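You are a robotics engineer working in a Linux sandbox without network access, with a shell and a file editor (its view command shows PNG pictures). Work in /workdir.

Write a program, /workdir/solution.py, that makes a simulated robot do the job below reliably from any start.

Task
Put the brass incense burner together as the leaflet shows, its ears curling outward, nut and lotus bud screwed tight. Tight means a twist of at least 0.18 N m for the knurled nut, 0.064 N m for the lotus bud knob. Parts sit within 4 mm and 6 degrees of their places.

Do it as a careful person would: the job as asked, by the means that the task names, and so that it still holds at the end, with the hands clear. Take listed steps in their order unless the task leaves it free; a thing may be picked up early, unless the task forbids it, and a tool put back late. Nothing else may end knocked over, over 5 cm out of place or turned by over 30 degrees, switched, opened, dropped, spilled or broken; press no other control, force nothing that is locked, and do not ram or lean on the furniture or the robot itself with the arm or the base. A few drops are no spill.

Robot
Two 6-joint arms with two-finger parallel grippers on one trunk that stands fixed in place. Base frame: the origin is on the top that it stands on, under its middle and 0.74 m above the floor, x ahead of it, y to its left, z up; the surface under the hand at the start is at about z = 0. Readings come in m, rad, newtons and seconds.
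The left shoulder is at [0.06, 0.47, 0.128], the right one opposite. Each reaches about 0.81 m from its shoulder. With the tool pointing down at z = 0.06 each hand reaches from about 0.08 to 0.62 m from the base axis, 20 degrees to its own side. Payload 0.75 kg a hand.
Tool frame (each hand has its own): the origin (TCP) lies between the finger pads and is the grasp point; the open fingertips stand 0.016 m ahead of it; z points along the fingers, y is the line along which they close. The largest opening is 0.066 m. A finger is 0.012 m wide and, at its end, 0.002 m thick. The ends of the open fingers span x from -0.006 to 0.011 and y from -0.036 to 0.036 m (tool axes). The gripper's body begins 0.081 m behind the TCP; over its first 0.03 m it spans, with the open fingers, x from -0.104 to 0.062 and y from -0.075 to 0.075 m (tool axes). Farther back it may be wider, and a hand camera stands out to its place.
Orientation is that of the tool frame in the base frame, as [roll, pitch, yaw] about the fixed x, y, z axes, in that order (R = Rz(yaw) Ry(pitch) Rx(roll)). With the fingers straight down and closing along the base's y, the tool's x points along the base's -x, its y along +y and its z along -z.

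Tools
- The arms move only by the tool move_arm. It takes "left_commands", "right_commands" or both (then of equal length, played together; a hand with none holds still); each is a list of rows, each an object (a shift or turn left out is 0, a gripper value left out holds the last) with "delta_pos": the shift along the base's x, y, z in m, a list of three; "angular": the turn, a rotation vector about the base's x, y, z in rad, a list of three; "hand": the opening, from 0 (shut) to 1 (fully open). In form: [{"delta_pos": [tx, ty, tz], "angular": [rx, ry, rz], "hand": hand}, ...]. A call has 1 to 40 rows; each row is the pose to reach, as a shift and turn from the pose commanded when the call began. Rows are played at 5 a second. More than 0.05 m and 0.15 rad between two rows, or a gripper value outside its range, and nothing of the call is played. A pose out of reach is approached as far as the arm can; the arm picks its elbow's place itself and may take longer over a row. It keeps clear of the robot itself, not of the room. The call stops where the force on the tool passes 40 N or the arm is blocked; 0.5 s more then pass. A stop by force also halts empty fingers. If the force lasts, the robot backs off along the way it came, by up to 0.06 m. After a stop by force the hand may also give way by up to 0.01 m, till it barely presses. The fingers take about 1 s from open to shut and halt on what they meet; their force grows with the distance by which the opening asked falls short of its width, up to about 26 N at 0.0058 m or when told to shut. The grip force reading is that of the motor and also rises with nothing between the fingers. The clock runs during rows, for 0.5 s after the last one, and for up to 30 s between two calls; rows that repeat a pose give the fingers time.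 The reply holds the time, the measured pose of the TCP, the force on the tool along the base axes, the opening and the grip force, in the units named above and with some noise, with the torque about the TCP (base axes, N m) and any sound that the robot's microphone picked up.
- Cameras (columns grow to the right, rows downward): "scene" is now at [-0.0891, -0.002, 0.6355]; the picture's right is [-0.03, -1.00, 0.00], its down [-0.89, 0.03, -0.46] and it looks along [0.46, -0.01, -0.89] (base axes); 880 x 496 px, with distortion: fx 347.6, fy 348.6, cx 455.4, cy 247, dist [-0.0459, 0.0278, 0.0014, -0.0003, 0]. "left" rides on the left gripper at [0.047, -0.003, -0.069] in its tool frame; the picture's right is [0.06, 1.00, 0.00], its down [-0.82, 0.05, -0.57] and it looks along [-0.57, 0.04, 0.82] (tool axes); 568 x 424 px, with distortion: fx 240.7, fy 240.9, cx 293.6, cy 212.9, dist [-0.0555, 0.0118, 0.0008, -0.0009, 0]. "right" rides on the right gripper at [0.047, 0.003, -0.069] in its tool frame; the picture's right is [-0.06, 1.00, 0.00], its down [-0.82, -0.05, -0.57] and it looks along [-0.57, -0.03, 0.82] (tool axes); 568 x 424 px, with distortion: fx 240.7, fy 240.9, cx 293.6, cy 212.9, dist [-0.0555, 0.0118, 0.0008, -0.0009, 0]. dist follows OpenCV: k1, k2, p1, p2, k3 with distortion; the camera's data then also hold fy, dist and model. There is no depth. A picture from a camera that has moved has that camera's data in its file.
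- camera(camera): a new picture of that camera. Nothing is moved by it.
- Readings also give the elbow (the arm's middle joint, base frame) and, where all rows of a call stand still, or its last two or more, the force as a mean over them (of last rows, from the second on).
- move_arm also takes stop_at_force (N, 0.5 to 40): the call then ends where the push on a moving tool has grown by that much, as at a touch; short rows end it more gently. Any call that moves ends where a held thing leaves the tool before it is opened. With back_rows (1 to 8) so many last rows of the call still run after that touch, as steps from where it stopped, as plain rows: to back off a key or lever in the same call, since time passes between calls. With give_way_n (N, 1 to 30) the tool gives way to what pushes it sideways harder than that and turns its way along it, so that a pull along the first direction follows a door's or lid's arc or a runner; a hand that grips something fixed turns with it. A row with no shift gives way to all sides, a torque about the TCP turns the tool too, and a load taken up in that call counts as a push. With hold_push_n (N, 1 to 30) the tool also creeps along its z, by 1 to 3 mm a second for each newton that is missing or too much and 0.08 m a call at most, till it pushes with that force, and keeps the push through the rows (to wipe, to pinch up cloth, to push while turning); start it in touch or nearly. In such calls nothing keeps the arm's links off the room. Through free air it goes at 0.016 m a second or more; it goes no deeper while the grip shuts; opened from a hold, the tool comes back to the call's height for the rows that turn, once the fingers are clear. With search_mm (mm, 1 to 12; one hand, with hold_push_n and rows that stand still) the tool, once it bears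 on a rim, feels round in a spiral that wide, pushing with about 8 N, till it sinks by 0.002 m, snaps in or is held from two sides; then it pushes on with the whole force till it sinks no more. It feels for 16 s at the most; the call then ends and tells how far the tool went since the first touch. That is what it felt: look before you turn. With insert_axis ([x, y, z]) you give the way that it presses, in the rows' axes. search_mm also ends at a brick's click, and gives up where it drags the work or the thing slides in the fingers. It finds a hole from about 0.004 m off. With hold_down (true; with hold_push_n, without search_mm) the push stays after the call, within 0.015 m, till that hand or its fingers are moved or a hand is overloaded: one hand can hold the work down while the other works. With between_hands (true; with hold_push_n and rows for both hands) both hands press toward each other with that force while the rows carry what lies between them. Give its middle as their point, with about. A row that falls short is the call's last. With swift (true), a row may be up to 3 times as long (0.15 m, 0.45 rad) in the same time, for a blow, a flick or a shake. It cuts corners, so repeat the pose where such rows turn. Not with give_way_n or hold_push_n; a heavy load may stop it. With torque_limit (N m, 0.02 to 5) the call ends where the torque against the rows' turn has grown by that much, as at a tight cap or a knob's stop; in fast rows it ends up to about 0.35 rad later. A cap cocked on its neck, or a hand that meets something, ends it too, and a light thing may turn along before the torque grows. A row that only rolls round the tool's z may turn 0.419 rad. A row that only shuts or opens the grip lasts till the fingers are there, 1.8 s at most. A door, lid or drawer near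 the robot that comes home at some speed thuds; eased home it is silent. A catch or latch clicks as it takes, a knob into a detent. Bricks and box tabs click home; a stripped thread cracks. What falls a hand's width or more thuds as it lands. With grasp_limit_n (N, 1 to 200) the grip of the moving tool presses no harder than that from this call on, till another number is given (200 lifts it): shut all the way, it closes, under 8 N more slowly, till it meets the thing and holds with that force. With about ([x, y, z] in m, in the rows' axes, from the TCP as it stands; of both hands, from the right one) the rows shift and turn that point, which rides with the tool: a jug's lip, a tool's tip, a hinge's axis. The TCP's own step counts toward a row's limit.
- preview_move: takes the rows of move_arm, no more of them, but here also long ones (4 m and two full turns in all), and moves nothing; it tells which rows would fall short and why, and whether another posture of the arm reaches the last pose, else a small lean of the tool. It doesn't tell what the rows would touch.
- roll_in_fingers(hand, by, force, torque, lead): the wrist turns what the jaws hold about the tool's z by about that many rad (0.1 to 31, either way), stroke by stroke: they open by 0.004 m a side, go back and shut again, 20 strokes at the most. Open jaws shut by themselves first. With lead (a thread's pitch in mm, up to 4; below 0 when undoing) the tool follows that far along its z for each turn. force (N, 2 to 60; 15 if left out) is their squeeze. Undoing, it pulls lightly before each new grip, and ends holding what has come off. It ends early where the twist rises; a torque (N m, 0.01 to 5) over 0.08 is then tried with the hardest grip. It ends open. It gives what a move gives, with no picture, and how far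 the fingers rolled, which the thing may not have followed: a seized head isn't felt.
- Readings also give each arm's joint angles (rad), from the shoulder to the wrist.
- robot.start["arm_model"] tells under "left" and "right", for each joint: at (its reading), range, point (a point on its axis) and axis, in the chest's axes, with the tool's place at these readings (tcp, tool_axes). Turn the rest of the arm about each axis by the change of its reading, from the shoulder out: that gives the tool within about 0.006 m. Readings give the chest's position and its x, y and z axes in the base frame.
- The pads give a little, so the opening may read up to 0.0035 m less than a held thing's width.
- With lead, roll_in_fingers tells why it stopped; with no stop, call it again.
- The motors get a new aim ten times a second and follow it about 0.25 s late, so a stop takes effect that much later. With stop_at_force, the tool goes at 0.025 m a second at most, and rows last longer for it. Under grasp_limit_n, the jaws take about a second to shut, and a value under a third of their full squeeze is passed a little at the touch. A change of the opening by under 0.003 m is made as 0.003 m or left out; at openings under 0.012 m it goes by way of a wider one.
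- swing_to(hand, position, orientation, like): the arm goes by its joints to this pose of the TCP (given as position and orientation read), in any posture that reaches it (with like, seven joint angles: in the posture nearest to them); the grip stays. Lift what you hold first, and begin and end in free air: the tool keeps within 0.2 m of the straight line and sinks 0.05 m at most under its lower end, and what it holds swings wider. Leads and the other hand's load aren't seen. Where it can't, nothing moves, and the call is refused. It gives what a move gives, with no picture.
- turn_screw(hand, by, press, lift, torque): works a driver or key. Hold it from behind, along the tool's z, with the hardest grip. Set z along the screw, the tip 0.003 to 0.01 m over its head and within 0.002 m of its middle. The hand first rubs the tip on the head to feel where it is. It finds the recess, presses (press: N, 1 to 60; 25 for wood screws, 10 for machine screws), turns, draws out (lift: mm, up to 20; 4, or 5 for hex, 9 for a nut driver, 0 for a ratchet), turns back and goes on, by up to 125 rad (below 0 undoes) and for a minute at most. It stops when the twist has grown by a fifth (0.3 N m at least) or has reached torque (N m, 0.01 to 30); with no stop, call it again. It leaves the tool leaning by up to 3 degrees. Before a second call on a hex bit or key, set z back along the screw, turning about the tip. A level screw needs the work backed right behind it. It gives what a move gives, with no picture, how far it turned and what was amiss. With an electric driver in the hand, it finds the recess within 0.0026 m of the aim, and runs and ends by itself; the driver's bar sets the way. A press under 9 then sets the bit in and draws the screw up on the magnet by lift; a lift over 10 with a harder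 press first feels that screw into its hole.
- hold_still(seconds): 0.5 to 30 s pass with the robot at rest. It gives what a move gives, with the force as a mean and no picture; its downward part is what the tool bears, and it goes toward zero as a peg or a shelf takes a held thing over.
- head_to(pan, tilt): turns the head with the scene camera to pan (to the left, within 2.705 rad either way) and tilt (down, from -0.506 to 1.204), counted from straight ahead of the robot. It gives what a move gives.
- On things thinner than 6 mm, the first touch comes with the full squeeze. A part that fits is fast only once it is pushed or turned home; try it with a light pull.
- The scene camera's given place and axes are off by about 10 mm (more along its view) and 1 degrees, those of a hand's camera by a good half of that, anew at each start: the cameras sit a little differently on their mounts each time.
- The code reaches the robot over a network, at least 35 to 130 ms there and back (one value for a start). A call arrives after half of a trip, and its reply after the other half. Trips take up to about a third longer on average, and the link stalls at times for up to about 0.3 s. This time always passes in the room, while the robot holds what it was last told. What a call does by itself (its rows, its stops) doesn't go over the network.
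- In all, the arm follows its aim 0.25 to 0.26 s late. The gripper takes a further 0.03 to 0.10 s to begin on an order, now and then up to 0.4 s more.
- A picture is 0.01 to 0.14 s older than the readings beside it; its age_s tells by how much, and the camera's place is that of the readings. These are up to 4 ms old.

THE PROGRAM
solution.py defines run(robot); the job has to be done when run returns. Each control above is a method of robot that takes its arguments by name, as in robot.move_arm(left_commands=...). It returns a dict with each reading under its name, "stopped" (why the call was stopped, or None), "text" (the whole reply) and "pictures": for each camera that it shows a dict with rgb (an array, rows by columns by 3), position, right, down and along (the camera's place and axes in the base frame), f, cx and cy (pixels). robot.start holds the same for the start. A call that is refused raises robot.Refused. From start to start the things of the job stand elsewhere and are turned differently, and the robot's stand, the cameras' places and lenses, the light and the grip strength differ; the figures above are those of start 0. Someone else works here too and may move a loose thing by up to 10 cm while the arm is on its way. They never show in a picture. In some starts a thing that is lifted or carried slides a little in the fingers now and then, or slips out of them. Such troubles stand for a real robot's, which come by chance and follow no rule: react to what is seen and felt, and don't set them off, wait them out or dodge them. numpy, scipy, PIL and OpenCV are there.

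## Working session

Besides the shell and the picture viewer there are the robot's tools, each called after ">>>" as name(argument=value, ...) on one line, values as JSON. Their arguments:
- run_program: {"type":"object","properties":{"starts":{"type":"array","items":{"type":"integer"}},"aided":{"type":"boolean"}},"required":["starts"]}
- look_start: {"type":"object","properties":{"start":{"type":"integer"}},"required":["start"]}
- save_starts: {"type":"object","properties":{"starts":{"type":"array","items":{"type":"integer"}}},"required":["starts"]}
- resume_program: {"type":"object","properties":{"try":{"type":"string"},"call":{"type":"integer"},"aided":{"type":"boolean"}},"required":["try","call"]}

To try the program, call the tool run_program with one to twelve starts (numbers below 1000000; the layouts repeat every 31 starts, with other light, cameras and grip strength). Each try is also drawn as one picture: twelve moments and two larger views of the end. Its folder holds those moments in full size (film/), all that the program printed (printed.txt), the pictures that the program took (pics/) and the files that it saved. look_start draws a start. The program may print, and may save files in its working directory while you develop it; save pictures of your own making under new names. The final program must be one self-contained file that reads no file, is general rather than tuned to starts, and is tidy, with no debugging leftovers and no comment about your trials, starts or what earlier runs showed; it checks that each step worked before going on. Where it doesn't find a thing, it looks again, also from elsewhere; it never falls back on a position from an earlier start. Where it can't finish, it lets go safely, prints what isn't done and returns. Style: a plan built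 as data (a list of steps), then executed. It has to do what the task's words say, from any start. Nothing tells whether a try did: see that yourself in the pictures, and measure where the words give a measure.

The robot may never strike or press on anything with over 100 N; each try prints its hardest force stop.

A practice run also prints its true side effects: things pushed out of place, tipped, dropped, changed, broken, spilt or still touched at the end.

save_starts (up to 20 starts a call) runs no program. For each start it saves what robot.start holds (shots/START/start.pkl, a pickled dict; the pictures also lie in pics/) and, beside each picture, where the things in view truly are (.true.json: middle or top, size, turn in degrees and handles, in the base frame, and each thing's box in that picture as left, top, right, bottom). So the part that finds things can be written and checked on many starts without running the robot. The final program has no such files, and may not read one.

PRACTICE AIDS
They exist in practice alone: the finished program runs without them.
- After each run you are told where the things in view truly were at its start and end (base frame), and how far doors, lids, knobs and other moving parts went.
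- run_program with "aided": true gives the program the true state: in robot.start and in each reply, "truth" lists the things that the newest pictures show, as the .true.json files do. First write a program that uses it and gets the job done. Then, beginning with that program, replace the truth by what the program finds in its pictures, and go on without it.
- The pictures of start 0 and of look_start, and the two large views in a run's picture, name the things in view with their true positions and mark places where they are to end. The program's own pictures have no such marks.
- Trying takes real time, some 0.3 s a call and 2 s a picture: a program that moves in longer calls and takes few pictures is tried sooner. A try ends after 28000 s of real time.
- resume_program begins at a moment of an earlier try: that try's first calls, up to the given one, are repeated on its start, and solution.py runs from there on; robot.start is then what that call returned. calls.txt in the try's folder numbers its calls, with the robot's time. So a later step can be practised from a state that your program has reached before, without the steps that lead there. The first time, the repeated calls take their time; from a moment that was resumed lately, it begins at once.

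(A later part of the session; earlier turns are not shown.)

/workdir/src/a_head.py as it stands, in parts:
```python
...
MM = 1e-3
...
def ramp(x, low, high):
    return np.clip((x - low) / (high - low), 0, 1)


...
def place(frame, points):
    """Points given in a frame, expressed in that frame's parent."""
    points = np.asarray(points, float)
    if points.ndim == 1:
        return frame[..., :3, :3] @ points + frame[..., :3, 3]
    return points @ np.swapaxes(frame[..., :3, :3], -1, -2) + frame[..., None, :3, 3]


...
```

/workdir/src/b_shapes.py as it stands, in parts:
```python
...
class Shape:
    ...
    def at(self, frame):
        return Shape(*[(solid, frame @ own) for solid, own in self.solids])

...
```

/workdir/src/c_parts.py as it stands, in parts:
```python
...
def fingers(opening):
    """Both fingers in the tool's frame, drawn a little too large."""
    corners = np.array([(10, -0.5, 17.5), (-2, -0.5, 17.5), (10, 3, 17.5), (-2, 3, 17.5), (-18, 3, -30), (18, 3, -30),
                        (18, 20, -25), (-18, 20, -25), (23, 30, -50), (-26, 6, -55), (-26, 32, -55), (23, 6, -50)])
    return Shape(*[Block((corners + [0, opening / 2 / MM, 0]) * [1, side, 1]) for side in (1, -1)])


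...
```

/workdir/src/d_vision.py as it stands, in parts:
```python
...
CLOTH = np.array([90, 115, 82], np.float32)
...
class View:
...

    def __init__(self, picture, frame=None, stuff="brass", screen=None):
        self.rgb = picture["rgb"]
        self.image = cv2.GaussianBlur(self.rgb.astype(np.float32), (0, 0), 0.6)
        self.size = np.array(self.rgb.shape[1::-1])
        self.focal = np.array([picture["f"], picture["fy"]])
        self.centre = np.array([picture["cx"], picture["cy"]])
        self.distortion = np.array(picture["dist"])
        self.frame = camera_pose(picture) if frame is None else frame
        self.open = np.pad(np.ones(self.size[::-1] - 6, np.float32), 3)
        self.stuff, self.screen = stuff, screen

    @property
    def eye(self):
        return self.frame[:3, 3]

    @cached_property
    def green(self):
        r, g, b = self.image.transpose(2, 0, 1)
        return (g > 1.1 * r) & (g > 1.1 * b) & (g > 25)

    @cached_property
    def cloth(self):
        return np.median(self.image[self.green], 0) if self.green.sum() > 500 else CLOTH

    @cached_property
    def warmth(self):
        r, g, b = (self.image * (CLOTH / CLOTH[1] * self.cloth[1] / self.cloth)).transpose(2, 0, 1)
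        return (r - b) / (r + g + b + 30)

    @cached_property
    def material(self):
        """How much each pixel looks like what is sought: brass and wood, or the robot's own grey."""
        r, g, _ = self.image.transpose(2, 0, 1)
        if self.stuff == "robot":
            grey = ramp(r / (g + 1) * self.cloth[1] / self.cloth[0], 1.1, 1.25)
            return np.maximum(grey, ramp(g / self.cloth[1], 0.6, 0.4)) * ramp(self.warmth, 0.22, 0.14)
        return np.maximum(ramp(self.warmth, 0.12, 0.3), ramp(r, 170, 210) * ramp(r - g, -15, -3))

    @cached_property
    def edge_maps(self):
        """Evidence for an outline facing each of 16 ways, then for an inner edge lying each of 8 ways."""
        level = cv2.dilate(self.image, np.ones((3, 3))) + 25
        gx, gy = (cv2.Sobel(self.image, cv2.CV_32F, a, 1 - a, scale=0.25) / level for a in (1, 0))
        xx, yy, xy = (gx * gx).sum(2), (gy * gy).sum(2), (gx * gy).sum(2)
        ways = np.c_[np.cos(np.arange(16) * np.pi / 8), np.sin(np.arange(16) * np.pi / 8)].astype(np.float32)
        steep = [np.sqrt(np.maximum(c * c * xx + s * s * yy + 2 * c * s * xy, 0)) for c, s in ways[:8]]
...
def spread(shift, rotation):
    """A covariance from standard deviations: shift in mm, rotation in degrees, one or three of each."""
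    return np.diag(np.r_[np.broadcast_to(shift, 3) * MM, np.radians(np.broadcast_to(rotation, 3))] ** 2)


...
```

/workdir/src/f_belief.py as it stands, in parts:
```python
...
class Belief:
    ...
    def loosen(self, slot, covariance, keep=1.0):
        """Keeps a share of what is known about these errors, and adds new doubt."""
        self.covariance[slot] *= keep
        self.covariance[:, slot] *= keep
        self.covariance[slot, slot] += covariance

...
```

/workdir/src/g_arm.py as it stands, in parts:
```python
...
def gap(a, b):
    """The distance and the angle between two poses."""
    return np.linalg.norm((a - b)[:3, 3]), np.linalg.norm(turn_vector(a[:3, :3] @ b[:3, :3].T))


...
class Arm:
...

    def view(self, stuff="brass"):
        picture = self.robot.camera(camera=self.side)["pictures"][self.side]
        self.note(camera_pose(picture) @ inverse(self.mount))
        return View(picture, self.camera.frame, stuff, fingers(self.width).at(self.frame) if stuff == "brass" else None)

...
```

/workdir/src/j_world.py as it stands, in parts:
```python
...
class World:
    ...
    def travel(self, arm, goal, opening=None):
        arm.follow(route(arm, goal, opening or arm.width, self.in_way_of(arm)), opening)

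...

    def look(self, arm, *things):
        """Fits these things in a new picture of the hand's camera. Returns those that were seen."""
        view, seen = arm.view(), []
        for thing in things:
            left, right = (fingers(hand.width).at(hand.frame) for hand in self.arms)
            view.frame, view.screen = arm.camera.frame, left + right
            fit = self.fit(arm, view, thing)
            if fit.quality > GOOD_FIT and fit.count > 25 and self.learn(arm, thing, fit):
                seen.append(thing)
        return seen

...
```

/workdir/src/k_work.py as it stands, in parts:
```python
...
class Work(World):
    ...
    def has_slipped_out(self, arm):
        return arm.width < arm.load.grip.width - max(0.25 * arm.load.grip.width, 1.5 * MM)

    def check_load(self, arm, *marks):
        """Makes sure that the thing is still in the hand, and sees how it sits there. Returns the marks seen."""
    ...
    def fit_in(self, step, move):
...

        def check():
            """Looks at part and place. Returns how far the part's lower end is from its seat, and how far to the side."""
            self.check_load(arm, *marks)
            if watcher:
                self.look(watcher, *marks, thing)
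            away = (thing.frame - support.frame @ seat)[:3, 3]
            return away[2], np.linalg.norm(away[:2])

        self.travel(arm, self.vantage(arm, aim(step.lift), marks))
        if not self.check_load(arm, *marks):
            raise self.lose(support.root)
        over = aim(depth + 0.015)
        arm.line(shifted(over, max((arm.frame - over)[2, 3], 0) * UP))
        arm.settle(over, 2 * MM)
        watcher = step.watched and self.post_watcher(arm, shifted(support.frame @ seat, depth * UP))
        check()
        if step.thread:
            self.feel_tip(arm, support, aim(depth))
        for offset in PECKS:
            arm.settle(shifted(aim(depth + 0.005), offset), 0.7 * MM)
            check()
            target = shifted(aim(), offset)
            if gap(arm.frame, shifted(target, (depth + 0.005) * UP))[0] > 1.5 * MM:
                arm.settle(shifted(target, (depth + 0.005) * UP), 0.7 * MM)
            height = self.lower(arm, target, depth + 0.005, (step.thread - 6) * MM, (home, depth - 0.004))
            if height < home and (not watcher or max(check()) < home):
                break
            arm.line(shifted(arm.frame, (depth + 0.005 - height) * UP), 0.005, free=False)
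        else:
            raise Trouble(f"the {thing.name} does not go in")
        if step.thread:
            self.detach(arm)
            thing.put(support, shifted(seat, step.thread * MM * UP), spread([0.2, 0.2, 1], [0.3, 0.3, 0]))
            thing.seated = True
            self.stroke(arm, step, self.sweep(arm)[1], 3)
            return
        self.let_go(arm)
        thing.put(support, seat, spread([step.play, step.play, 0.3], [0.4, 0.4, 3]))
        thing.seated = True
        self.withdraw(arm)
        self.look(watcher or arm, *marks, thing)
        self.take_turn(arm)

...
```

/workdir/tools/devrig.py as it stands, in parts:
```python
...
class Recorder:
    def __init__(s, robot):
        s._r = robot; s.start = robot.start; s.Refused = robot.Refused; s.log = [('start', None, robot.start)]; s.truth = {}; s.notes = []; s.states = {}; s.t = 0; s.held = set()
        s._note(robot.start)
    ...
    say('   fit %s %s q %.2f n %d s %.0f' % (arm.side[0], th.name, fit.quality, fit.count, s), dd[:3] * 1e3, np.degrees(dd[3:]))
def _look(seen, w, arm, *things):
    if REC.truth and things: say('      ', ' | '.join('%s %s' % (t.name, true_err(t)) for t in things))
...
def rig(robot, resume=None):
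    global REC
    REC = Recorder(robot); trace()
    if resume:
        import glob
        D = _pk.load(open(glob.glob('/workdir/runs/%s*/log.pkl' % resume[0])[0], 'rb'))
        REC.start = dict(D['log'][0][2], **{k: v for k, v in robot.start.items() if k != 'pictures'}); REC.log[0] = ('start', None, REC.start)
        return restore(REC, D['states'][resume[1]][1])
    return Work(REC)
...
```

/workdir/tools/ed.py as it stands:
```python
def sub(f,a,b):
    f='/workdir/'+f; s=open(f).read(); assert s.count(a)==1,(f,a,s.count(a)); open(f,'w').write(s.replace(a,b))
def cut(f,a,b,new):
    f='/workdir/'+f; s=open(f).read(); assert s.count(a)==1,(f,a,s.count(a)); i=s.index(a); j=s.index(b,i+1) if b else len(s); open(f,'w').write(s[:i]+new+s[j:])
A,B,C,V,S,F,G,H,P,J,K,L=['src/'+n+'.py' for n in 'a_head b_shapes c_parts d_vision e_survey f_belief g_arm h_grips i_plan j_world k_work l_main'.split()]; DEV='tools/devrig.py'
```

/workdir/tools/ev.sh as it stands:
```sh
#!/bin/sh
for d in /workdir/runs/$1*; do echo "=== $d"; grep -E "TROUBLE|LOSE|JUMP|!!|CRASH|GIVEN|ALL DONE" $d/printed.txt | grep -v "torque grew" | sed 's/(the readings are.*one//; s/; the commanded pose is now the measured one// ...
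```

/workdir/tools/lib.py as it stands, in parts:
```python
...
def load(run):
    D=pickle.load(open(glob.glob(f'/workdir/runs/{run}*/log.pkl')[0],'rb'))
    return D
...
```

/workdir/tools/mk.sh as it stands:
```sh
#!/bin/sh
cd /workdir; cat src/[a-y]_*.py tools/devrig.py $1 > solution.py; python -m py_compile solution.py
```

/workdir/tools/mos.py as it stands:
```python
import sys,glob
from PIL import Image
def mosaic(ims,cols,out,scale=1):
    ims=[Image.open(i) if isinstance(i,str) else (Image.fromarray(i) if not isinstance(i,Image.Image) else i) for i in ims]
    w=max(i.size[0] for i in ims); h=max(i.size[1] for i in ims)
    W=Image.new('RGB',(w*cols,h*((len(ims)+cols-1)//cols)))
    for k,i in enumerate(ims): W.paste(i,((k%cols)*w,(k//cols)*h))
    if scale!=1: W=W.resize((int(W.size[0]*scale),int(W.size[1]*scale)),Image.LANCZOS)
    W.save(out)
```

View /tmp/o.png

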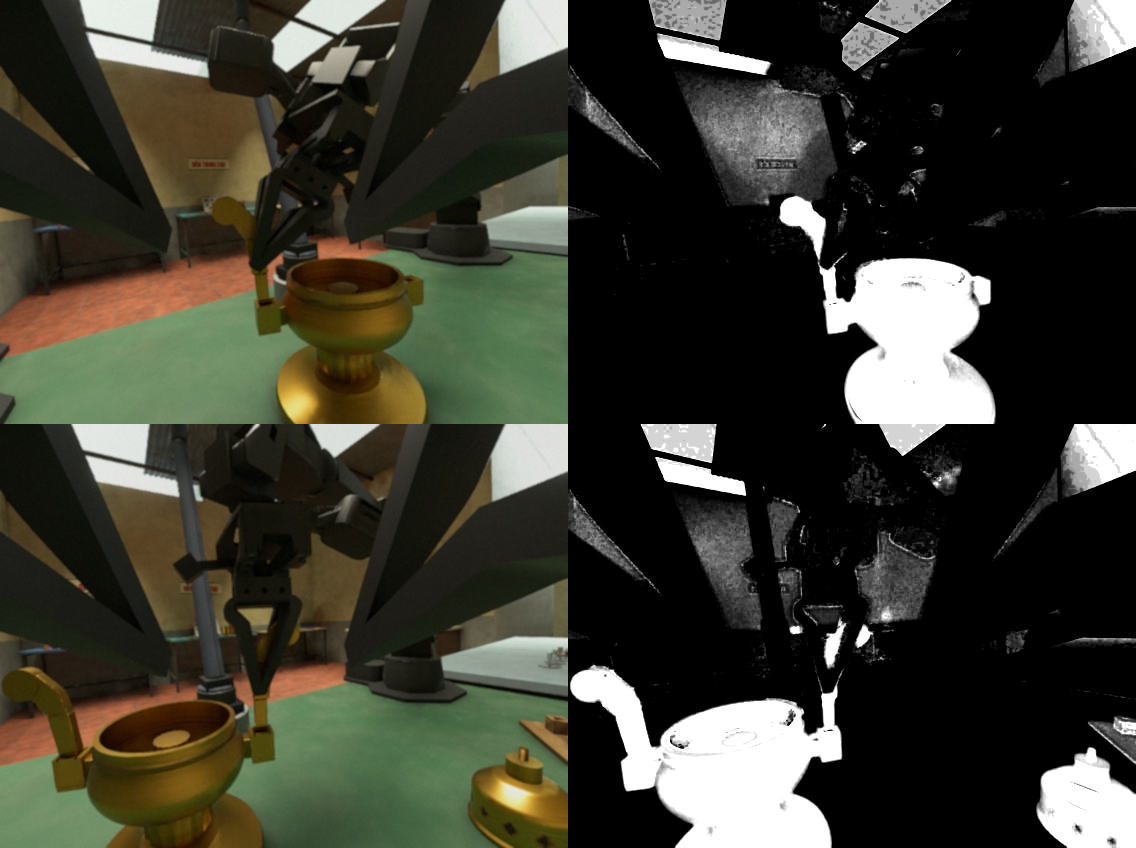

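```bash
cd /workdir/tools; python - <<'E'
from ed import *
sub(V,'def __init__(self, picture, frame=None, stuff="brass", screen=None):','def __init__(self, picture, frame=None, stuff="parts", screen=None):')
cut(V,'''    @cached_property
    def warmth(self):''','''    @cached_property
    def edge_maps''','''    @cached_property
    def tints(self):
        """The shares of red, green and blue, with the camera's colour cast taken out."""
        colour = self.image * (CLOTH / CLOTH[1] * self.cloth[1] / self.cloth)
        return colour.transpose(2, 0, 1) / (colour.sum(2) + 30)

    @cached_property
    def warmth(self):
        return self.tints[0] - self.tints[2]

    @cached_property
    def material(self):
        """How much each pixel looks like what is sought: any of the parts, yellow brass alone, or the robot's grey."""
        r, g, _ = self.image.transpose(2, 0, 1)
        if self.stuff == "robot":
            grey = ramp(r / (g + 1) * self.cloth[1] / self.cloth[0], 1.1, 1.25)
            return np.maximum(grey, ramp(g / self.cloth[1], 0.6, 0.4)) * ramp(self.warmth, 0.22, 0.14)
        warm = np.maximum(ramp(self.warmth, 0.12, 0.3), ramp(r, 170, 210) * ramp(r - g, -15, -3))
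        if self.stuff == "brass":
            return warm * np.maximum(ramp(self.tints[1] - self.tints[2], 0.09, 0.15), ramp(g, 170, 200))
        return warm

''')
sub(G,'def view(self, stuff="brass"):','def view(self, stuff="parts"):')
sub(G,'fingers(self.width).at(self.frame) if stuff == "brass" else None)','None if stuff == "robot" else fingers(self.width).at(self.frame))')
sub(J,'''    def look(self, arm, *things):''','''    def look(self, arm, *things, stuff="parts"):''')
sub(J,"view, seen = arm.view(), []","view, seen = arm.view(stuff), []")
cut(K,'        def check():','        self.travel(arm, self.vantage','''        def check():
            """Looks at part and place. Returns how far the part is from its seat."""
            if watcher and not self.has_slipped_out(arm):
                self.belief.loosen(thing.slot, spread([1.5, 0, 1.5], [0, 2.5, 0]))
                self.look(arm, *marks)
                self.look(watcher, *marks, thing, stuff="brass")
            else:
                self.check_load(arm, *marks)
            return gap(thing.frame, support.frame @ seat)[0]

''')
sub(K,"(not watcher or max(check()) < home)","(not watcher or check() < home + MM)")
sub(K,"        self.look(watcher or arm, *marks, thing)\n","""        self.look(watcher or arm, *marks, thing, stuff="brass" if watcher else "parts")\n""")
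sub(DEV,"def _look(seen, w, arm, *things):","def _look(seen, w, arm, *things, **k):")
E
cd ..; sh tools/mk.sh /tmp/t3.py; cat /tmp/t3.py
```

```text
def run(robot):
    steps(rig(robot))
```

>>> run_program(starts=[1,2,5,8,11,14,30], aided=true)

```text
start 1: the program ran to its end; ended at 849 s after 535 calls; force stops 1, the hardest at 40 N; side effects: none; picture: runs/024_start1/film.png
truly, at the start (base frame, m): burner foot middle [0.229, 0.051, 0.04], turned 95.0 degrees; burner stem middle [0.338, 0.167, 0.018], turned -99.0 degrees; burner bowl middle [0.233, -0.147, 0.028], turned 43.0 degrees; burner ear middle [0.348, -0.319, 0.05], turned 109.0 degrees; burner ear middle [0.373, -0.393, 0.05], turned -71.0 degrees; burner neck middle [0.046, 0.211, 0.014], turned -107.0 degrees; copper ash cup middle [0.285, 0.342, 0.018], turned 11.0 degrees; burner lid middle [0.077, -0.137, 0.037], turned 78.0 degrees; knurled nut middle [0.17, 0.173, 0.013], turned -153.0 degrees; lotus bud knob middle [0.356, 0.084, 0.013], turned -64.0 degrees; ear stand middle [0.36, -0.356, 0.014], turned 109.0 degrees
truly, at the end (base frame, m): burner foot middle [0.229, 0.051, 0.04], turned 94.0 degrees; burner stem middle [0.229, 0.051, 0.042], turned -110.0 degrees; burner bowl middle [0.229, 0.051, 0.088], turned -8.0 degrees; burner ear middle [0.146, 0.063, 0.122], turned 172.0 degrees; burner ear middle [0.465, -0.015, 0.005], turned 108.0 degrees; burner neck middle [0.046, 0.211, 0.014], turned -107.0 degrees; copper ash cup middle [0.285, 0.342, 0.018], turned 11.0 degrees; burner lid middle [0.077, -0.137, 0.037], turned 78.0 degrees; knurled nut middle [0.229, 0.051, 0.083], turned 9.0 degrees; lotus bud knob middle [0.323, 0.218, 0.021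], turned -118.0 degrees; ear stand middle [0.363, -0.355, 0.014], turned 110.0 degrees
n', 'steps', 'perform', 'find']
[535 849s] TROUBLE the second ear is not to be seen ['_run_module_as_main', '_run_code', '<module>', 'run', 'steps', 'perform']
[535 849s] FINISH FAILED Traceback (most recent call last):
  File "solution.py", line 2166, in steps
    try: w.perform(Work.finish, None); REC.camera(camera='scene')
         ~~~~~~~~~^^^^^^^^^^^^^^^^^^^
  File "solution.py", line 2010, in perform
    raise Trouble(str(trouble))
<run_path>.Trouble: the second ear is not to be seen

start 2: the program ran to its end; ended at 931 s after 614 calls; force stops 0; side effects: none; picture: runs/024_start2/film.png
truly, at the start (base frame, m): burner foot middle [0.213, 0.104, 0.04], turned 106.0 degrees; burner stem middle [0.315, 0.308, 0.018], turned -140.0 degrees; burner bowl middle [0.131, -0.112, 0.028], turned 88.0 degrees; burner ear middle [0.294, -0.246, 0.05], turned 76.0 degrees; burner ear middle [0.274, -0.322, 0.05], turned -104.0 degrees; burner neck middle [0.039, 0.148, 0.014], turned 99.0 degrees; copper ash cup middle [0.172, 0.353, 0.018], turned 72.0 degrees; burner lid middle [0.059, -0.269, 0.037], turned 159.0 degrees; knurled nut middle [0.032, 0.343, 0.013], turned 111.0 degrees; lotus bud knob middle [0.303, -0.045, 0.013], turned 133.0 degrees; ear stand middle [0.284, -0.284, 0.014], turned 76.0 degrees
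truly, at the end (base frame, m): burner foot middle [0.211, 0.091, 0.04], turned 99.0 degrees; burner bowl middle [0.211, 0.09, 0.088], turned 101.0 degrees; burner ear middle [0.233, 0.253, 0.005], turned 8.0 degrees; burner ear middle [0.226, 0.008, 0.122], turned -79.0 degrees; burner neck middle [0.212, 0.089, 0.123], turned 179.0 degrees; burner lid middle [0.212, 0.087, 0.156], turned -124.0 degrees; lotus bud knob middle [0.212, 0.087, 0.203], turned -127.0 degrees; ear stand middle [0.282, -0.285, 0.014], turned 76.0 degrees
                                                                                                                                                                                                                                                                                                                                                                                                                                                                                           
[605 918s] BACK OUT

start 5: the program ran to its end; ended at 978 s after 640 calls; force stops 0; side effects: none; picture: runs/024_start5/film.png
truly, at the start (base frame, m): burner foot middle [0.275, -0.044, 0.04], turned -86.0 degrees; burner stem middle [0.113, 0.011, 0.018], turned 49.0 degrees; burner bowl middle [0.298, 0.142, 0.028], turned -90.0 degrees; burner ear middle [0.133, 0.236, 0.05], turned -52.0 degrees; burner ear middle [0.086, 0.299, 0.05], turned 128.0 degrees; burner neck middle [0.276, -0.31, 0.014], turned 128.0 degrees; copper ash cup middle [0.289, -0.477, 0.018], turned -119.0 degrees; burner lid middle [0.444, 0.199, 0.037], turned 14.0 degrees; knurled nut middle [0.112, -0.107, 0.013], turned 153.0 degrees; lotus bud knob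 middle [0.461, -0.025, 0.013], turned 100.0 degrees; leaflet middle [0.647, -0.02, 0.133], turned -91.0 degrees; ear stand middle [0.11, 0.267, 0.014], turned -52.0 degrees
truly, at the end (base frame, m): burner foot middle [0.228, -0.033, 0.04], turned -91.0 degrees; burner stem middle [0.229, -0.033, 0.042], turned 72.0 degrees; burner bowl middle [0.228, -0.033, 0.088], turned -162.0 degrees; burner ear middle [0.148, -0.058, 0.122], turned -162.0 degrees; burner ear middle [0.308, -0.007, 0.122], turned 18.0 degrees; burner neck middle [0.228, -0.032, 0.123], turned 143.0 degrees; burner lid middle [0.229, -0.03, 0.156], turned -160.0 degrees; lotus bud knob middle [0.229, -0.03, 0.203], turned -77.0 degrees; ear stand middle [0.11, 0.263, 0.014], turned -52.0 degrees
                                                                                                                                                                                                                                                                                                                                                                                                                                                                                           
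[631 964s] BACK OUT

start 8: the program ran to its end; ended at 182 s after 104 calls; force stops 0; side effects: none; picture: runs/024_start8/film.png
truly, at the start (base frame, m): burner foot middle [0.411, -0.142, 0.04], turned -180.0 degrees; burner stem middle [0.298, -0.368, 0.018], turned -37.0 degrees; burner bowl middle [0.154, 0.056, 0.028], turned 169.0 degrees; burner ear middle [0.267, 0.193, 0.05], turned -52.0 degrees; burner ear middle [0.22, 0.255, 0.05], turned 128.0 degrees; burner neck middle [0.189, -0.182, 0.014], turned 175.0 degrees; copper ash cup middle [0.199, -0.306, 0.018], turned 170.0 degrees; burner lid middle [0.478, 0.238, 0.037], turned -113.0 degrees; knurled nut middle [0.032, -0.302, 0.013], turned 44.0 degrees; lotus bud knob middle [0.186, -0.068, 0.013], turned -34.0 degrees; ear stand middle [0.243, 0.224, 0.014], turned -52.0 degrees; leaflet middle [0.618, -0.175, 0.133], turned -85.0 degrees
truly, at the end (base frame, m): burner foot middle [0.342, 0.024, 0.04], turned -162.0 degrees; burner stem middle [0.298, -0.368, 0.018], turned -37.0 degrees; burner bowl middle [0.154, 0.056, 0.028], turned 169.0 degrees; burner ear middle [0.267, 0.193, 0.05], turned -52.0 degrees; burner ear middle [0.22, 0.255, 0.05], turned 128.0 degrees; burner neck middle [0.189, -0.182, 0.014], turned 175.0 degrees; copper ash cup middle [0.199, -0.306, 0.018], turned 170.0 degrees; burner lid middle [0.478, 0.238, 0.037], turned -113.0 degrees; knurled nut middle [0.032, -0.302, 0.013], turned 44.0 degrees; lotus bud knob middle [0.186, -0.068, 0.013], turned -34.0 degrees; ear stand middle [0.243, 0.224, 0.014], turned -52.0 degrees; leaflet middle [0.618, -0.175, 0.133], turned -85.0 degrees
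                                                                                                                                                                                                                                                                                                                                                                                                                                                                                            
[95 169s] BACK OUT

start 11: the program ran to its end; ended at 845 s after 509 calls; force stops 0; side effects: none; picture: runs/024_start11/film.png
truly, at the start (base frame, m): burner foot middle [0.384, -0.054, 0.04], turned -63.0 degrees; burner stem middle [0.295, -0.219, 0.018], turned -127.0 degrees; burner bowl middle [0.44, 0.288, 0.028], turned 134.0 degrees; burner ear middle [0.14, 0.166, 0.05], turned -112.0 degrees; burner ear middle [0.17, 0.238, 0.05], turned 68.0 degrees; burner neck middle [0.373, -0.344, 0.014], turned -14.0 degrees; copper ash cup middle [0.188, -0.005, 0.018], turned 60.0 degrees; burner lid middle [0.337, 0.096, 0.037], turned 174.0 degrees; knurled nut middle [0.196, -0.228, 0.013], turned 75.0 degrees; lotus bud knob middle [0.205, -0.321, 0.013], turned -90.0 degrees; ear stand middle [0.155, 0.202, 0.014], turned -112.0 degrees; leaflet middle [0.638, -0.086, 0.133], turned -94.0 degrees
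truly, at the end (base frame, m): burner foot middle [0.316, -0.059, 0.04], turned -86.0 degrees; burner stem middle [0.317, -0.059, 0.042], turned -137.0 degrees; burner bowl middle [0.316, -0.06, 0.088], turned 97.0 degrees; burner ear middle [0.139, 0.165, 0.05], turned -111.0 degrees; burner ear middle [0.465, 0.016, 0.005], turned -41.0 degrees; burner neck middle [0.373, -0.344, 0.014], turned -14.0 degrees; copper ash cup middle [0.188, -0.005, 0.018], turned 60.0 degrees; burner lid middle [0.337, 0.096, 0.037], turned 174.0 degrees; knurled nut middle [0.316, -0.059, 0.083], turned -3.0 degrees; lotus bud knob middle [0.205, -0.321, 0.013], turned -90.0 degrees; ear stand middle [0.154, 0.201, 0.014], turned -111.0 degrees; leaflet middle [0.638, -0.086, 0.133], turned -94.0 degrees
run', 'steps', 'perform', 'find']
[509 845s] TROUBLE the first ear is not to be seen ['_run_module_as_main', '_run_code', '<module>', 'run', 'steps', 'perform']
[509 845s] FINISH FAILED Traceback (most recent call last):
  File "solution.py", line 2166, in steps
    try: w.perform(Work.finish, None); REC.camera(camera='scene')
         ~~~~~~~~~^^^^^^^^^^^^^^^^^^^
  File "solution.py", line 2010, in perform
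    raise Trouble(str(trouble))
<run_path>.Trouble: the first ear is not to be seen

start 14: the program ran to its end; ended at 897 s after 556 calls; force stops 0; side effects: none; picture: runs/024_start14/film.png
truly, at the start (base frame, m): burner foot middle [0.128, 0.046, 0.04], turned 93.0 degrees; burner stem middle [0.248, 0.135, 0.018], turned -80.0 degrees; burner bowl middle [0.237, -0.143, 0.028], turned -117.0 degrees; burner ear middle [0.304, -0.375, 0.05], turned 74.0 degrees; burner ear middle [0.282, -0.45, 0.05], turned -106.0 degrees; burner neck middle [0.036, 0.225, 0.014], turned -75.0 degrees; copper ash cup middle [0.209, 0.403, 0.018], turned 73.0 degrees; burner lid middle [-0.068, -0.227, 0.037], turned 62.0 degrees; knurled nut middle [0.079, 0.335, 0.013], turned 170.0 degrees; lotus bud knob middle [0.249, 0.047, 0.013], turned -95.0 degrees; ear stand middle [0.293, -0.413, 0.014], turned 74.0 degrees
truly, at the end (base frame, m): burner foot middle [0.168, -0.001, 0.04], turned 97.0 degrees; burner bowl middle [0.169, -0.002, 0.088], turned -62.0 degrees; burner ear middle [0.25, -0.352, 0.005], turned 134.0 degrees; burner ear middle [0.282, -0.45, 0.05], turned -107.0 degrees; burner neck middle [0.036, 0.225, 0.014], turned -75.0 degrees; copper ash cup middle [0.209, 0.403, 0.018], turned 73.0 degrees; burner lid middle [-0.068, -0.227, 0.037], turned 62.0 degrees; knurled nut middle [0.168, -0.001, 0.083], turned -89.0 degrees; lotus bud knob middle [0.348, 0.068, 0.013], turned -92.0 degrees; ear stand middle [0.293, -0.413, 0.014], turned 73.0 degrees
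                                                                                                                                                                                                                                                                                                                                                                                                                                                                                           
[547 886s] BACK OUT

start 30: the program ran to its end; ended at 937 s after 608 calls; force stops 0; side effects: none; picture: runs/024_start30/film.png
truly, at the start (base frame, m): burner foot middle [0.136, -0.227, 0.04], turned 85.0 degrees; burner stem middle [0.19, 0.424, 0.018], turned 2.0 degrees; burner bowl middle [0.395, 0.044, 0.028], turned -63.0 degrees; burner ear middle [0.339, -0.224, 0.05], turned 128.0 degrees; burner ear middle [0.386, -0.287, 0.05], turned -52.0 degrees; burner neck middle [0.039, 0.237, 0.014], turned 104.0 degrees; copper ash cup middle [0.167, 0.269, 0.018], turned 140.0 degrees; burner lid middle [0.143, 0.04, 0.037], turned -100.0 degrees; knurled nut middle [0.271, 0.24, 0.013], turned 73.0 degrees; lotus bud knob middle [0.251, 0.156, 0.013], turned -124.0 degrees; ear stand middle [0.363, -0.255, 0.014], turned 128.0 degrees
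truly, at the end (base frame, m): burner foot middle [0.138, -0.23, 0.04], turned 82.0 degrees; burner bowl middle [0.138, -0.229, 0.088], turned -61.0 degrees; burner ear middle [0.097, -0.156, 0.122], turned 119.0 degrees; burner ear middle [0.178, -0.303, 0.122], turned -61.0 degrees; burner neck middle [0.138, -0.228, 0.123], turned 176.0 degrees; burner lid middle [0.138, -0.227, 0.156], turned -139.0 degrees; lotus bud knob middle [0.138, -0.227, 0.203], turned -9.0 degrees; ear stand middle [0.361, -0.257, 0.014], turned 127.0 degrees
                                                                                                                                                                                                                                                                                                                                                                                                                                                                                           
[599 925s] BACK OUT
```

```bash
cd /workdir; sh tools/ev.sh 024 9
```

```text
=== /workdir/runs/024_start1
[127 208s] !! move_arm stopped in row 4 (right hand): the force on the tool passed its limit at 40 N []
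[128 209s] TROUBLE the right arm was stopped: stopped in row 4 (right hand): the force on the tool passed its limit at 40 N ['<lambda>', 'fit_in', 'li
[318 486s] TROUBLE the right arm does not reach there ['carry', '<lambda>', 'fit_in', 'line']
[326 495s] TROUBLE the right arm does not reach there ['carry', '<lambda>', 'fit_in', 'line']
[334 504s] TROUBLE the right arm does not reach there ['carry', '<lambda>', 'fit_in', 'line']
[342 513s] TROUBLE the right arm does not reach there ['carry', '<lambda>', 'fit_in', 'line']
[350 521s] TROUBLE the right arm does not reach there ['carry', '<lambda>', 'fit_in', 'line']
[358 530s] TROUBLE the right arm does not reach there ['carry', '<lambda>', 'fit_in', 'line']
[358 530s] TROUBLE the right arm does not reach there ['_run_module_as_main', '_run_code', '<module>', 'run', 'steps', 'perform']
=== /workdir/runs/024_start11
[25 43s] JUMP foot [0.384, -0.054, 0.04] [0.322, -0.059, 0.04] tilt 0
[114 178s] TROUBLE the right arm was stopped: out of reach ['take', 'close_on', 'reach_for', 'settle', 'line', 'follow']
[302 488s] TROUBLE the left arm does not reach there ['carry', '<lambda>', 'fit_in', 'line']
[308 495s] TROUBLE no way to bring the first ear to its place ['run', 'steps', 'perform', 'put_on', 'carry', 'choose']
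[314 501s] TROUBLE no way to bring the first ear to its place ['run', 'steps', 'perform', 'put_on', 'carry', 'choose']
[320 507s] TROUBLE no way to bring the first ear to its place ['run', 'steps', 'perform', 'put_on', 'carry', 'choose']
[326 512s] TROUBLE no way to bring the first ear to its place ['run', 'steps', 'perform', 'put_on', 'carry', 'choose']
[332 518s] TROUBLE no way to bring the first ear to its place ['run', 'steps', 'perform', 'put_on', 'carry', 'choose']
[332 518s] TROUBLE no way to bring the first ear to its place ['_run_module_as_main', '_run_code', '<module>', 'run', 'steps', 'perform']
=== /workdir/runs/024_start14
[24 40s] JUMP foot [0.128, 0.046, 0.04] [0.168, -0.001, 0.04] tilt 0
[29 45s] LOSE foot see
[29 45s] TROUBLE the foot is not where it was ['set_out', 'slide', 'see', 'lose']
[153 246s] TROUBLE the left arm was stopped: out of reach ['take', 'close_on', 'reach_for', 'settle', 'line', 'follow']
[223 351s] !! move_arm stopped in row 15 (right hand): the held thing left the tool ['heard: thud']
[224 351s] TROUBLE the right arm was stopped: stopped in row 15 (right hand): the held thing left the tool ['<lambda>', 'fit_in', 'travel', 'follow']
[228 355s] LOSE nut back_out
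[228 355s] TROUBLE the nut is not where it was ['steps', 'perform', 'back_out', 'lose']
[386 589s] !! move_arm stopped in row 1 (right hand): the held thing left the tool []
=== /workdir/runs/024_start2
[25 45s] JUMP foot [0.213, 0.104, 0.04] [0.215, 0.089, 0.04] tilt 0
[26 45s] !! move_arm stopped in row 7 (left hand): the held thing left the tool []
[27 46s] TROUBLE the left arm was stopped: stopped in row 7 (left hand): the held thing left the tool ['perform', 'set_out', 'slide', 'line', 'follow'
[49 78s] LOSE foot fit_in
[49 78s] TROUBLE the foot is not where it was ['<lambda>', 'fit_in', 'lose']
[605 918s] ALL DONE
=== /workdir/runs/024_start30
[38 78s] JUMP bowl [0.395, 0.044, 0.028] [0.462, 0.015, 0.028] tilt 0
[81 136s] LOSE bowl see
[81 136s] TROUBLE the bowl is not where it was ['take', 'close_on', 'reach_for', 'see', 'lose']
[599 925s] ALL DONE
=== /workdir/runs/024_start5
[26 44s] JUMP foot [0.275, -0.044, 0.04] [0.235, -0.035, 0.04] tilt 0
[32 56s] JUMP stem [0.113, 0.011, 0.018] [0.107, 0.06, 0.018] tilt 0
[34 56s] LOSE stem see
[34 56s] TROUBLE the stem is not where it was ['take', 'close_on', 'reach_for', 'see', 'lose']
[34 57s] JUMP stem [0.106, 0.068, 0.018] [0.101, 0.108, 0.018] tilt 0
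[631 964s] ALL DONE
=== /workdir/runs/024_start8
[23 44s] JUMP foot [0.411, -0.142, 0.04] [0.376, -0.074, 0.04] tilt 0
[24 44s] !! move_arm stopped in row 17 (right hand): the held thing left the tool []
[25 45s] TROUBLE the right arm was stopped: stopped in row 17 (right hand): the held thing left the tool ['perform', 'set_out', 'slide', 'line', 'foll
[35 65s] LOSE foot see
[35 65s] TROUBLE the foot is not where it was ['slide', 'close_on', 'reach_for', 'see', 'lose']
[53 96s] JUMP foot [0.376, -0.074, 0.04] [0.357, -0.026, 0.04] tilt 0
[54 96s] !! move_arm stopped in row 13 (right hand): the held thing left the tool []
[55 97s] TROUBLE the right arm was stopped: stopped in row 13 (right hand): the held thing left the tool ['perform', 'set_out', 'slide', 'line', 'foll
[65 118s] LOSE foot see
```

```bash
cd /workdir; sh tools/ev.sh 024_start14 30 | tail -12 | cut -c1-120; cat tools/log.sh; echo; sh tools/log.sh 024_start1/ 112 135 "xxx" | cut -c1-140; echo ....;  sh tools/log.sh 024_start1/ 296 320 xxx | cut -c1-140
```

```text
[228 355s] TROUBLE the nut is not where it was ['steps', 'perform', 'back_out', 'lose']
[386 589s] !! move_arm stopped in row 1 (right hand): the held thing left the tool []
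[387 590s] TROUBLE the right arm was stopped: stopped in row 1 (right hand): the held thing left the tool ['<lambda>', '
[391 593s] LOSE first ear back_out
[391 593s] TROUBLE the first ear is not where it was ['steps', 'perform', 'back_out', 'lose']
[419 649s] TROUBLE the first ear is not to be seen ['_run_code', '<module>', 'run', 'steps', 'perform', 'find']
[451 708s] TROUBLE the first ear is not to be seen ['_run_code', '<module>', 'run', 'steps', 'perform', 'find']
[483 768s] TROUBLE the first ear is not to be seen ['_run_code', '<module>', 'run', 'steps', 'perform', 'find']
[515 826s] TROUBLE the first ear is not to be seen ['_run_code', '<module>', 'run', 'steps', 'perform', 'find']
[547 886s] TROUBLE the first ear is not to be seen ['_run_code', '<module>', 'run', 'steps', 'perform', 'find']
[547 886s] TROUBLE the first ear is not to be seen ['_run_module_as_main', '_run_code', '<module>', 'run', 'steps', 'per
[547 886s] GIVEN UP
#!/bin/sh
# log.sh run from to [grep -v pattern]
awk -v a=$2 -v b=$3 '/^\[[0-9]+ /{n=substr($1,2)+0} n>=a&&n<=b' /workdir/runs/$1*/printed.txt | grep -v "${4:-^$}" | sed 's/  */ /g; s/\[ /[/g' | cut -c1-190

....awk: fatal: cannot open file `/workdir/runs/024_start1/*/printed.txt' for reading: No such file or directory
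awk: fatal: cannot open file `/workdir/runs/024_start1/*/printed.txt' for reading: No such file or directory
```

```bash
cd /workdir; sed -i 's#/workdir/runs/$1\*/printed.txt#$(ls -d /workdir/runs/$1* | head -1)/printed.txt#' tools/log.sh; sed -i "s#glob.glob(f'/workdir/runs/{run}\*/log.pkl')\[0\]#sorted(glob.glob(f'/workdir/runs/{run}*/log.pkl'))[0]#" tools/lib.py; sed -i "s#glob.glob('/workdir/runs/%s\*/log.pkl' % resume\[0\])\[0\]#sorted(glob.glob('/workdir/runs/%s*/log.pkl' % resume[0]))[0]#" tools/devrig.py; sh tools/log.sh 024_start1 120 135 | cut -c1-140; echo ....;  sh tools/log.sh 024_start1 306 320 | cut -c1-140; echo ....;  sh tools/log.sh 024_start11 290 308 | cut -c1-140
```

```text
[121 192s] fit r bowl q 0.54 n 609 s 1 [0.2 0.4 0.5] [-0.1 -0.1 -0.1]
[121 192s] bowl err [-3.7 -2.9 -0.1] tilt 0
[122 194s] gripped width 5.0 off [-1.3 1. -3.1]
[124 196s] fit r bowl q 0.56 n 488 s 6 [-1.8 -1.2 1.9] [1.8 2.8 1.3]
[124 196s] bowl err [-4.2 -2.1 0.2] tilt 4
[124 196s] == mark in bowl
[124 196s] FIT IN bowl
[126 206s] fit r bowl q 0.61 n 489 s 1 [-0.1 -0.1 -0.2] [0.2 -0.1 0.1]
[126 206s] fit r foot q 0.63 n 79 s 0 [-0.5 -0.4 0.5] [-0.1 -0.1 0.1]
[126 206s] fit r stem q 0.53 n 59 s 11 [0.6 -2.3 3.4] [-0.4 1.1 0.1]
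[126 206s] bowl err [2.4 -0.8 2.3] tilt 1 | foot err [1.5 0.9 -0.1] tilt 0 | stem err [0.9 0.6 -0.2] tilt 0
[127 208s] !! move_arm stopped in row 4 (right hand): the force on the tool passed its limit at 40 N (the readings are from after the stop);
[128 209s] TROUBLE the right arm was stopped: stopped in row 4 (right hand): the force on the tool passed its limit at 40 N (the readings ar
[128 209s] BACK OUT
[134 215s] == mark in bowl
[134 215s] FIT IN bowl
....
[307 472s] fit r second ear q 0.55 n 127 s 2 [-0.3 0.6 1.3] [1. 0.3 -0.5]
[307 472s] second ear err [-6.4 -3.1 0.3] tilt 1
[309 473s] fit r second ear q 0.53 n 139 s 3 [-0.2 1.1 1.7] [0.7 -0. 0.5]
[309 473s] second ear err [-6.4 -3. 0.3] tilt 1
[311 475s] fit r second ear q 0.54 n 155 s 3 [0.1 -0.4 0.8] [-1.1 -0.4 0.1]
[311 475s] second ear err [-6.3 -2.9 0.5] tilt 1
[312 476s] gripped width 7.1 off [0. 0.1 -1.8]
[316 480s] fit r second ear q 0.44 n 181 s 1 [-0.1 0.4 -0.3] [1.8 0.8 -0. ]
[316 480s] second ear err [-6.3 -2.7 0.4] tilt 2
[316 480s] == mark in second ear
[316 480s] FIT IN second ear
[318 486s] fit r second ear q 0.36 n 181 s 2 [-0.8 0.1 0.9] [-0. -1.3 -0.5]
[318 486s] fit r bowl q 0.64 n 357 s 1 [2.1 -0.6 -2. ] [-0.1 0.3 -0.3]
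[318 486s] second ear err [-2.3 -0.2 4.3] tilt 1 | bowl err [0.6 -1.2 0. ] tilt 0
[318 486s] TROUBLE the right arm does not reach there ['carry', '<lambda>', 'fit_in', 'line']
[318 486s] BACK OUT
....
[290 464s] fit l first ear q 0.55 n 152 s 0 [-0.1 0.2 -0. ] [-0. 0.4 0. ]
[290 464s] first ear err [-2. -1.9 0.9] tilt 1
[293 466s] fit l first ear q 0.54 n 197 s 2 [0.5 -0. -0.7] [0.3 -0.7 -0.5]
[293 466s] first ear err [-1.8 -1.9 0.9] tilt 1
[295 469s] gripped width 7.0 off [-0.9 0.2 -1. ]
[299 473s] fit l first ear q 0.43 n 168 s 6 [1.3 1.8 2. ] [-0.9 0.1 -0.5]
[299 473s] first ear err [-0.8 -0.6 1.7] tilt 2
[299 473s] == mark in first ear
[299 473s] FIT IN first ear
[302 488s] fit l first ear q 0.45 n 184 s 29 [-0.3 1.5 -1.8] [-1.6 -0.3 0.9]
[302 488s] fit l bowl q 0.55 n 283 s 3 [-1.7 2.9 -2.1] [-0.4 -0. -0.7]
[302 488s] first ear err [-2.1 -1.6 2.4] tilt 2 | bowl err [-2.7 -1.7 0.2] tilt 0
[302 488s] TROUBLE the left arm does not reach there ['carry', '<lambda>', 'fit_in', 'line']
[302 488s] BACK OUT
[308 495s] TROUBLE no way to bring the first ear to its place ['run', 'steps', 'perform', 'put_on', 'carry', 'choose']
[308 495s] BACK OUT
```

```bash
cd /workdir; sh tools/log.sh 024_start14 216 232 | cut -c1-140; echo ....; sh tools/log.sh 024_start14 378 388 | cut -c1-140; echo ....; grep "== mark" runs/024_start2/printed.txt | grep -E "ear|neck"
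```

```text
[216 340s] fit r nut q 0.38 n 119 s 1 [0.1 0.1 0.3] [0.5 0.1 2.4]
[216 340s] nut err [4.6 2.7 -0.5] tilt 0
[218 341s] fit r nut q 0.37 n 144 s 0 [0.1 -0.2 -0. ] [0.4 -0.2 2.3]
[218 341s] nut err [4.6 2.6 -0.5] tilt 0
[220 344s] gripped width 25.3 off [3. -0.2 2.8]
[222 346s] fit r nut q 0.28 n 126 s 1 [0.6 0.7 -0.6] [-0.6 0.1 -0. ]
[222 346s] nut err [4.2 2.3 -0.2] tilt 1
[222 346s] == mark in nut
[222 346s] FIT IN nut
[223 351s] !! move_arm stopped in row 15 (right hand): the held thing left the tool; the commanded pose is now the measured one ['heard: thu
[224 351s] TROUBLE the right arm was stopped: stopped in row 15 (right hand): the held thing left the tool; the commanded pose is now the me
[224 351s] BACK OUT
[228 355s] LOSE nut back_out
[228 355s] TROUBLE the nut is not where it was ['steps', 'perform', 'back_out', 'lose']
....
[378 579s] fit r first ear q 0.65 n 234 s 1 [-0.1 -0.1 0. ] [-0.4 0.6 0.3]
[378 579s] first ear err [6.2 1. 0.6] tilt 1
[380 581s] fit r first ear q 0.58 n 193 s 0 [0.1 -0.2 0.2] [-0.3 0.3 0.2]
[380 581s] first ear err [6.2 1. 0.6] tilt 1
[381 582s] gripped width 7.1 off [0. -0.1 -0.8]
[385 586s] fit r first ear q 0.15 n 210 s 6 [-0.2 1.1 -0.8] [-1.1 -0.6 -3. ]
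[385 586s] first ear err [30.9 -17.2 54.1] tilt 124
[385 586s] == mark in first ear
[385 586s] FIT IN first ear
[386 589s] !! move_arm stopped in row 1 (right hand): the held thing left the tool; the commanded pose is now the measured one []
[387 590s] TROUBLE the right arm was stopped: stopped in row 1 (right hand): the held thing left the tool; the commanded pose is now the mea
[387 590s] BACK OUT
....
[81 123s] == mark clear_away nut
[81 123s] == mark clear_away bud
[284 451s] == mark put_on first ear
[299 471s] == mark in first ear
[333 520s] == mark put_on second ear
[347 536s] == mark in second ear
[381 591s] == mark put_on neck
[394 613s] == mark in neck
```

```bash
cd /workdir; sh tools/log.sh 024_start2 347 381 "fit r bowl\|fit l bowl\|^\[[0-9]* [0-9]*s\] bowl err [^|]*$" | cut -c1-140; cat tools/q6.py; python tools/q6.py 024_start14 right 380 388;  python tools/q6.py 024_start2 left 22 30
```

```text
[347 536s] fit r second ear q 0.44 n 206 s 1 [0.1 -0.4 0.8] [-0.2 0.3 0.4]
[347 536s] second ear err [2.5 -0.7 0.1] tilt 1
[347 536s] == mark in second ear
[347 536s] FIT IN second ear
[349 542s] fit r second ear q 0.38 n 206 s 1 [0.1 0.2 0.4] [0.1 -0.3 -0.1]
[349 542s] second ear err [5.3 -0.3 1.1] tilt 1 | bowl err [4.5 -0.5 0.1] tilt 0
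[353 555s] WATCHER [-17.7 188.6 91.7]
[354 555s] bowl err [4.4 -0.5 0.1] tilt 0
[355 555s] fit l second ear q 0.53 n 55 s 4 [0.9 1.2 -0.2] [1.8 -1.9 1.9]
[355 555s] bowl err [2.2 -0.5 0.9] tilt 0 | second ear err [4.6 -0.7 1.7] tilt 1
[360 560s] bowl err [1.7 -0.1 0.6] tilt 0
[361 560s] fit l second ear q 0.44 n 43 s 6 [0.9 0.1 -0.7] [-0.1 -0.9 3.9]
[361 560s] bowl err [1.2 -0.1 0.4] tilt 0 | second ear err [2.6 -0.1 0.7] tilt 1
[372 574s] lower from 25.6 to -6.0: at 0.7 side [0.2 -0.1] F [4. 13.1 18.2]
[373 574s] bowl err [1.1 -0. 0.4] tilt 0
[374 574s] fit l second ear q 0.16 n 11 s 1 [0. -0.5 -1.5] [0.2 0.2 -1. ]
[374 574s] bowl err [0.9 0. 0.3] tilt 0 | second ear err [2.5 -0.2 0.3] tilt 2
[379 581s] fit l second ear q 0.44 n 81 s 3 [2.8 0.6 1. ] [-0.3 0.2 4.4]
[379 581s] bowl err [1. 0.1 0.3] tilt 0 | second ear err [3.4 -0.6 0.1] tilt 2
[381 591s] == mark put_on neck
import sys; sys.path.insert(0,'/workdir/tools')
from lib import *
np.set_printoptions(precision=1,suppress=True,linewidth=200)
D=load(sys.argv[1]); h=sys.argv[2]
for c in range(int(sys.argv[3]),int(sys.argv[4])+1):
    n,k,r=D['log'][c]
    if h+'_position' not in r or n=='camera': continue
    rows=k.get(h+'_commands',[])
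    print(c,n,len(rows),np.array(rows[-1]['delta_pos'])*1e3 if rows else '',{a:b for a,b in k.items() if 'commands' not in a and n=='move_arm'},'p',np.array(r[h+'_position'])*1e3,'F',np.array(r[h+'_wrist_force']),'w %.1f'%(r[h+'_gripper_width']*1e3),'q',np.round(np.delete(r[h+'_joint angles'],2),2).tolist(),(r['stopped'] or '')[:30])
381 move_arm 2 [0. 0. 0.] {'grasp_limit_n': 200} p [ 300.5 -385.2   50.7] F [-0.9 -1.4  4.5] w 7.1 q [0.3, -0.11, 2.34, 0.06, 0.96, -1.05] 
382 move_arm 2 [ 3.  -1.5 10.2] {} p [ 300.8 -386.4   52.9] F [10.5  4.3 -3.8] w 7.1 q [0.26, -0.14, 2.36, 0.11, 0.93, -1.11] 
383 move_arm 9 [ 1.5  0.8 36.1] {} p [ 300.6 -386.8   86.5] F [ 2.   0.5 -8.4] w 8.2 q [0.26, -0.21, 2.3, 0.11, 1.06, -1.12] 
386 move_arm 29 [-135.8  439.7   89.2] {} p [ 302.2 -382.4   89.9] F [-0.8  0.9 -0.8] w 0.0 q [0.27, -0.22, 2.29, 0.11, 1.07, -1.12] stopped in row 1 (right hand):
387 swing_to 0  {} p [ 302.1 -382.5   89.8] F [-0.8  1.1 -3.7] w 0.0 q [0.27, -0.22, 2.29, 0.11, 1.07, -1.12] 
388 move_arm 0  {} p [ 302.2 -382.5   90. ] F [-0.2  1.2 -4.1] w 0.0 q [0.27, -0.22, 2.29, 0.11, 1.07, -1.12] 
23 move_arm 4 [  0.1   0.4 -17.6] {} p [216.  103.7  42.9] F [-0.1 -0.4  2.8] w 38.0 q [1.18, 0.29, 1.82, -0.02, 1.03, -0.04] 
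25 move_arm 2 [0. 0. 0.] {'grasp_limit_n': 200} p [216.1 103.9  42.6] F [-0.8  1.2  6.1] w 7.7 q [1.18, 0.29, 1.82, -0.02, 1.03, -0.04] 
26 move_arm 12 [ -1.  -82.8   1.9] {} p [217.7  56.1  39.7] F [-1.8  2.8 -1.5] w 0.0 q [1.22, 0.42, 1.62, -0.02, 1.1, -0.01] stopped in row 7 (left hand): 
27 swing_to 0  {} p [217.8  56.   39.7] F [-2.7  5.9  0.8] w 0.0 q [1.22, 0.42, 1.62, -0.02, 1.1, -0.01] 
28 move_arm 2 [ 0.1 -0.1  0. ] {} p [217.8  55.9  39.7] F [-2.6  6.5  1.1] w 0.0 q [1.22, 0.42, 1.62, -0.02, 1.1, -0.01] 
29 move_arm 2 [0. 0. 0.] {} p [217.8  55.9  39.9] F [-2.1  3.4 -1.2] w 38.0 q [1.22, 0.42, 1.62, -0.02, 1.1, -0.01] 
30 move_arm 9 [ 0.7 -0.9 76.7] {} p [218.6  53.6 100.7] F [-0.2  0.2 -6.2] w 38.0 q [1.22, 0.37, 1.5, -0.02, 1.31, -0.01] 
```

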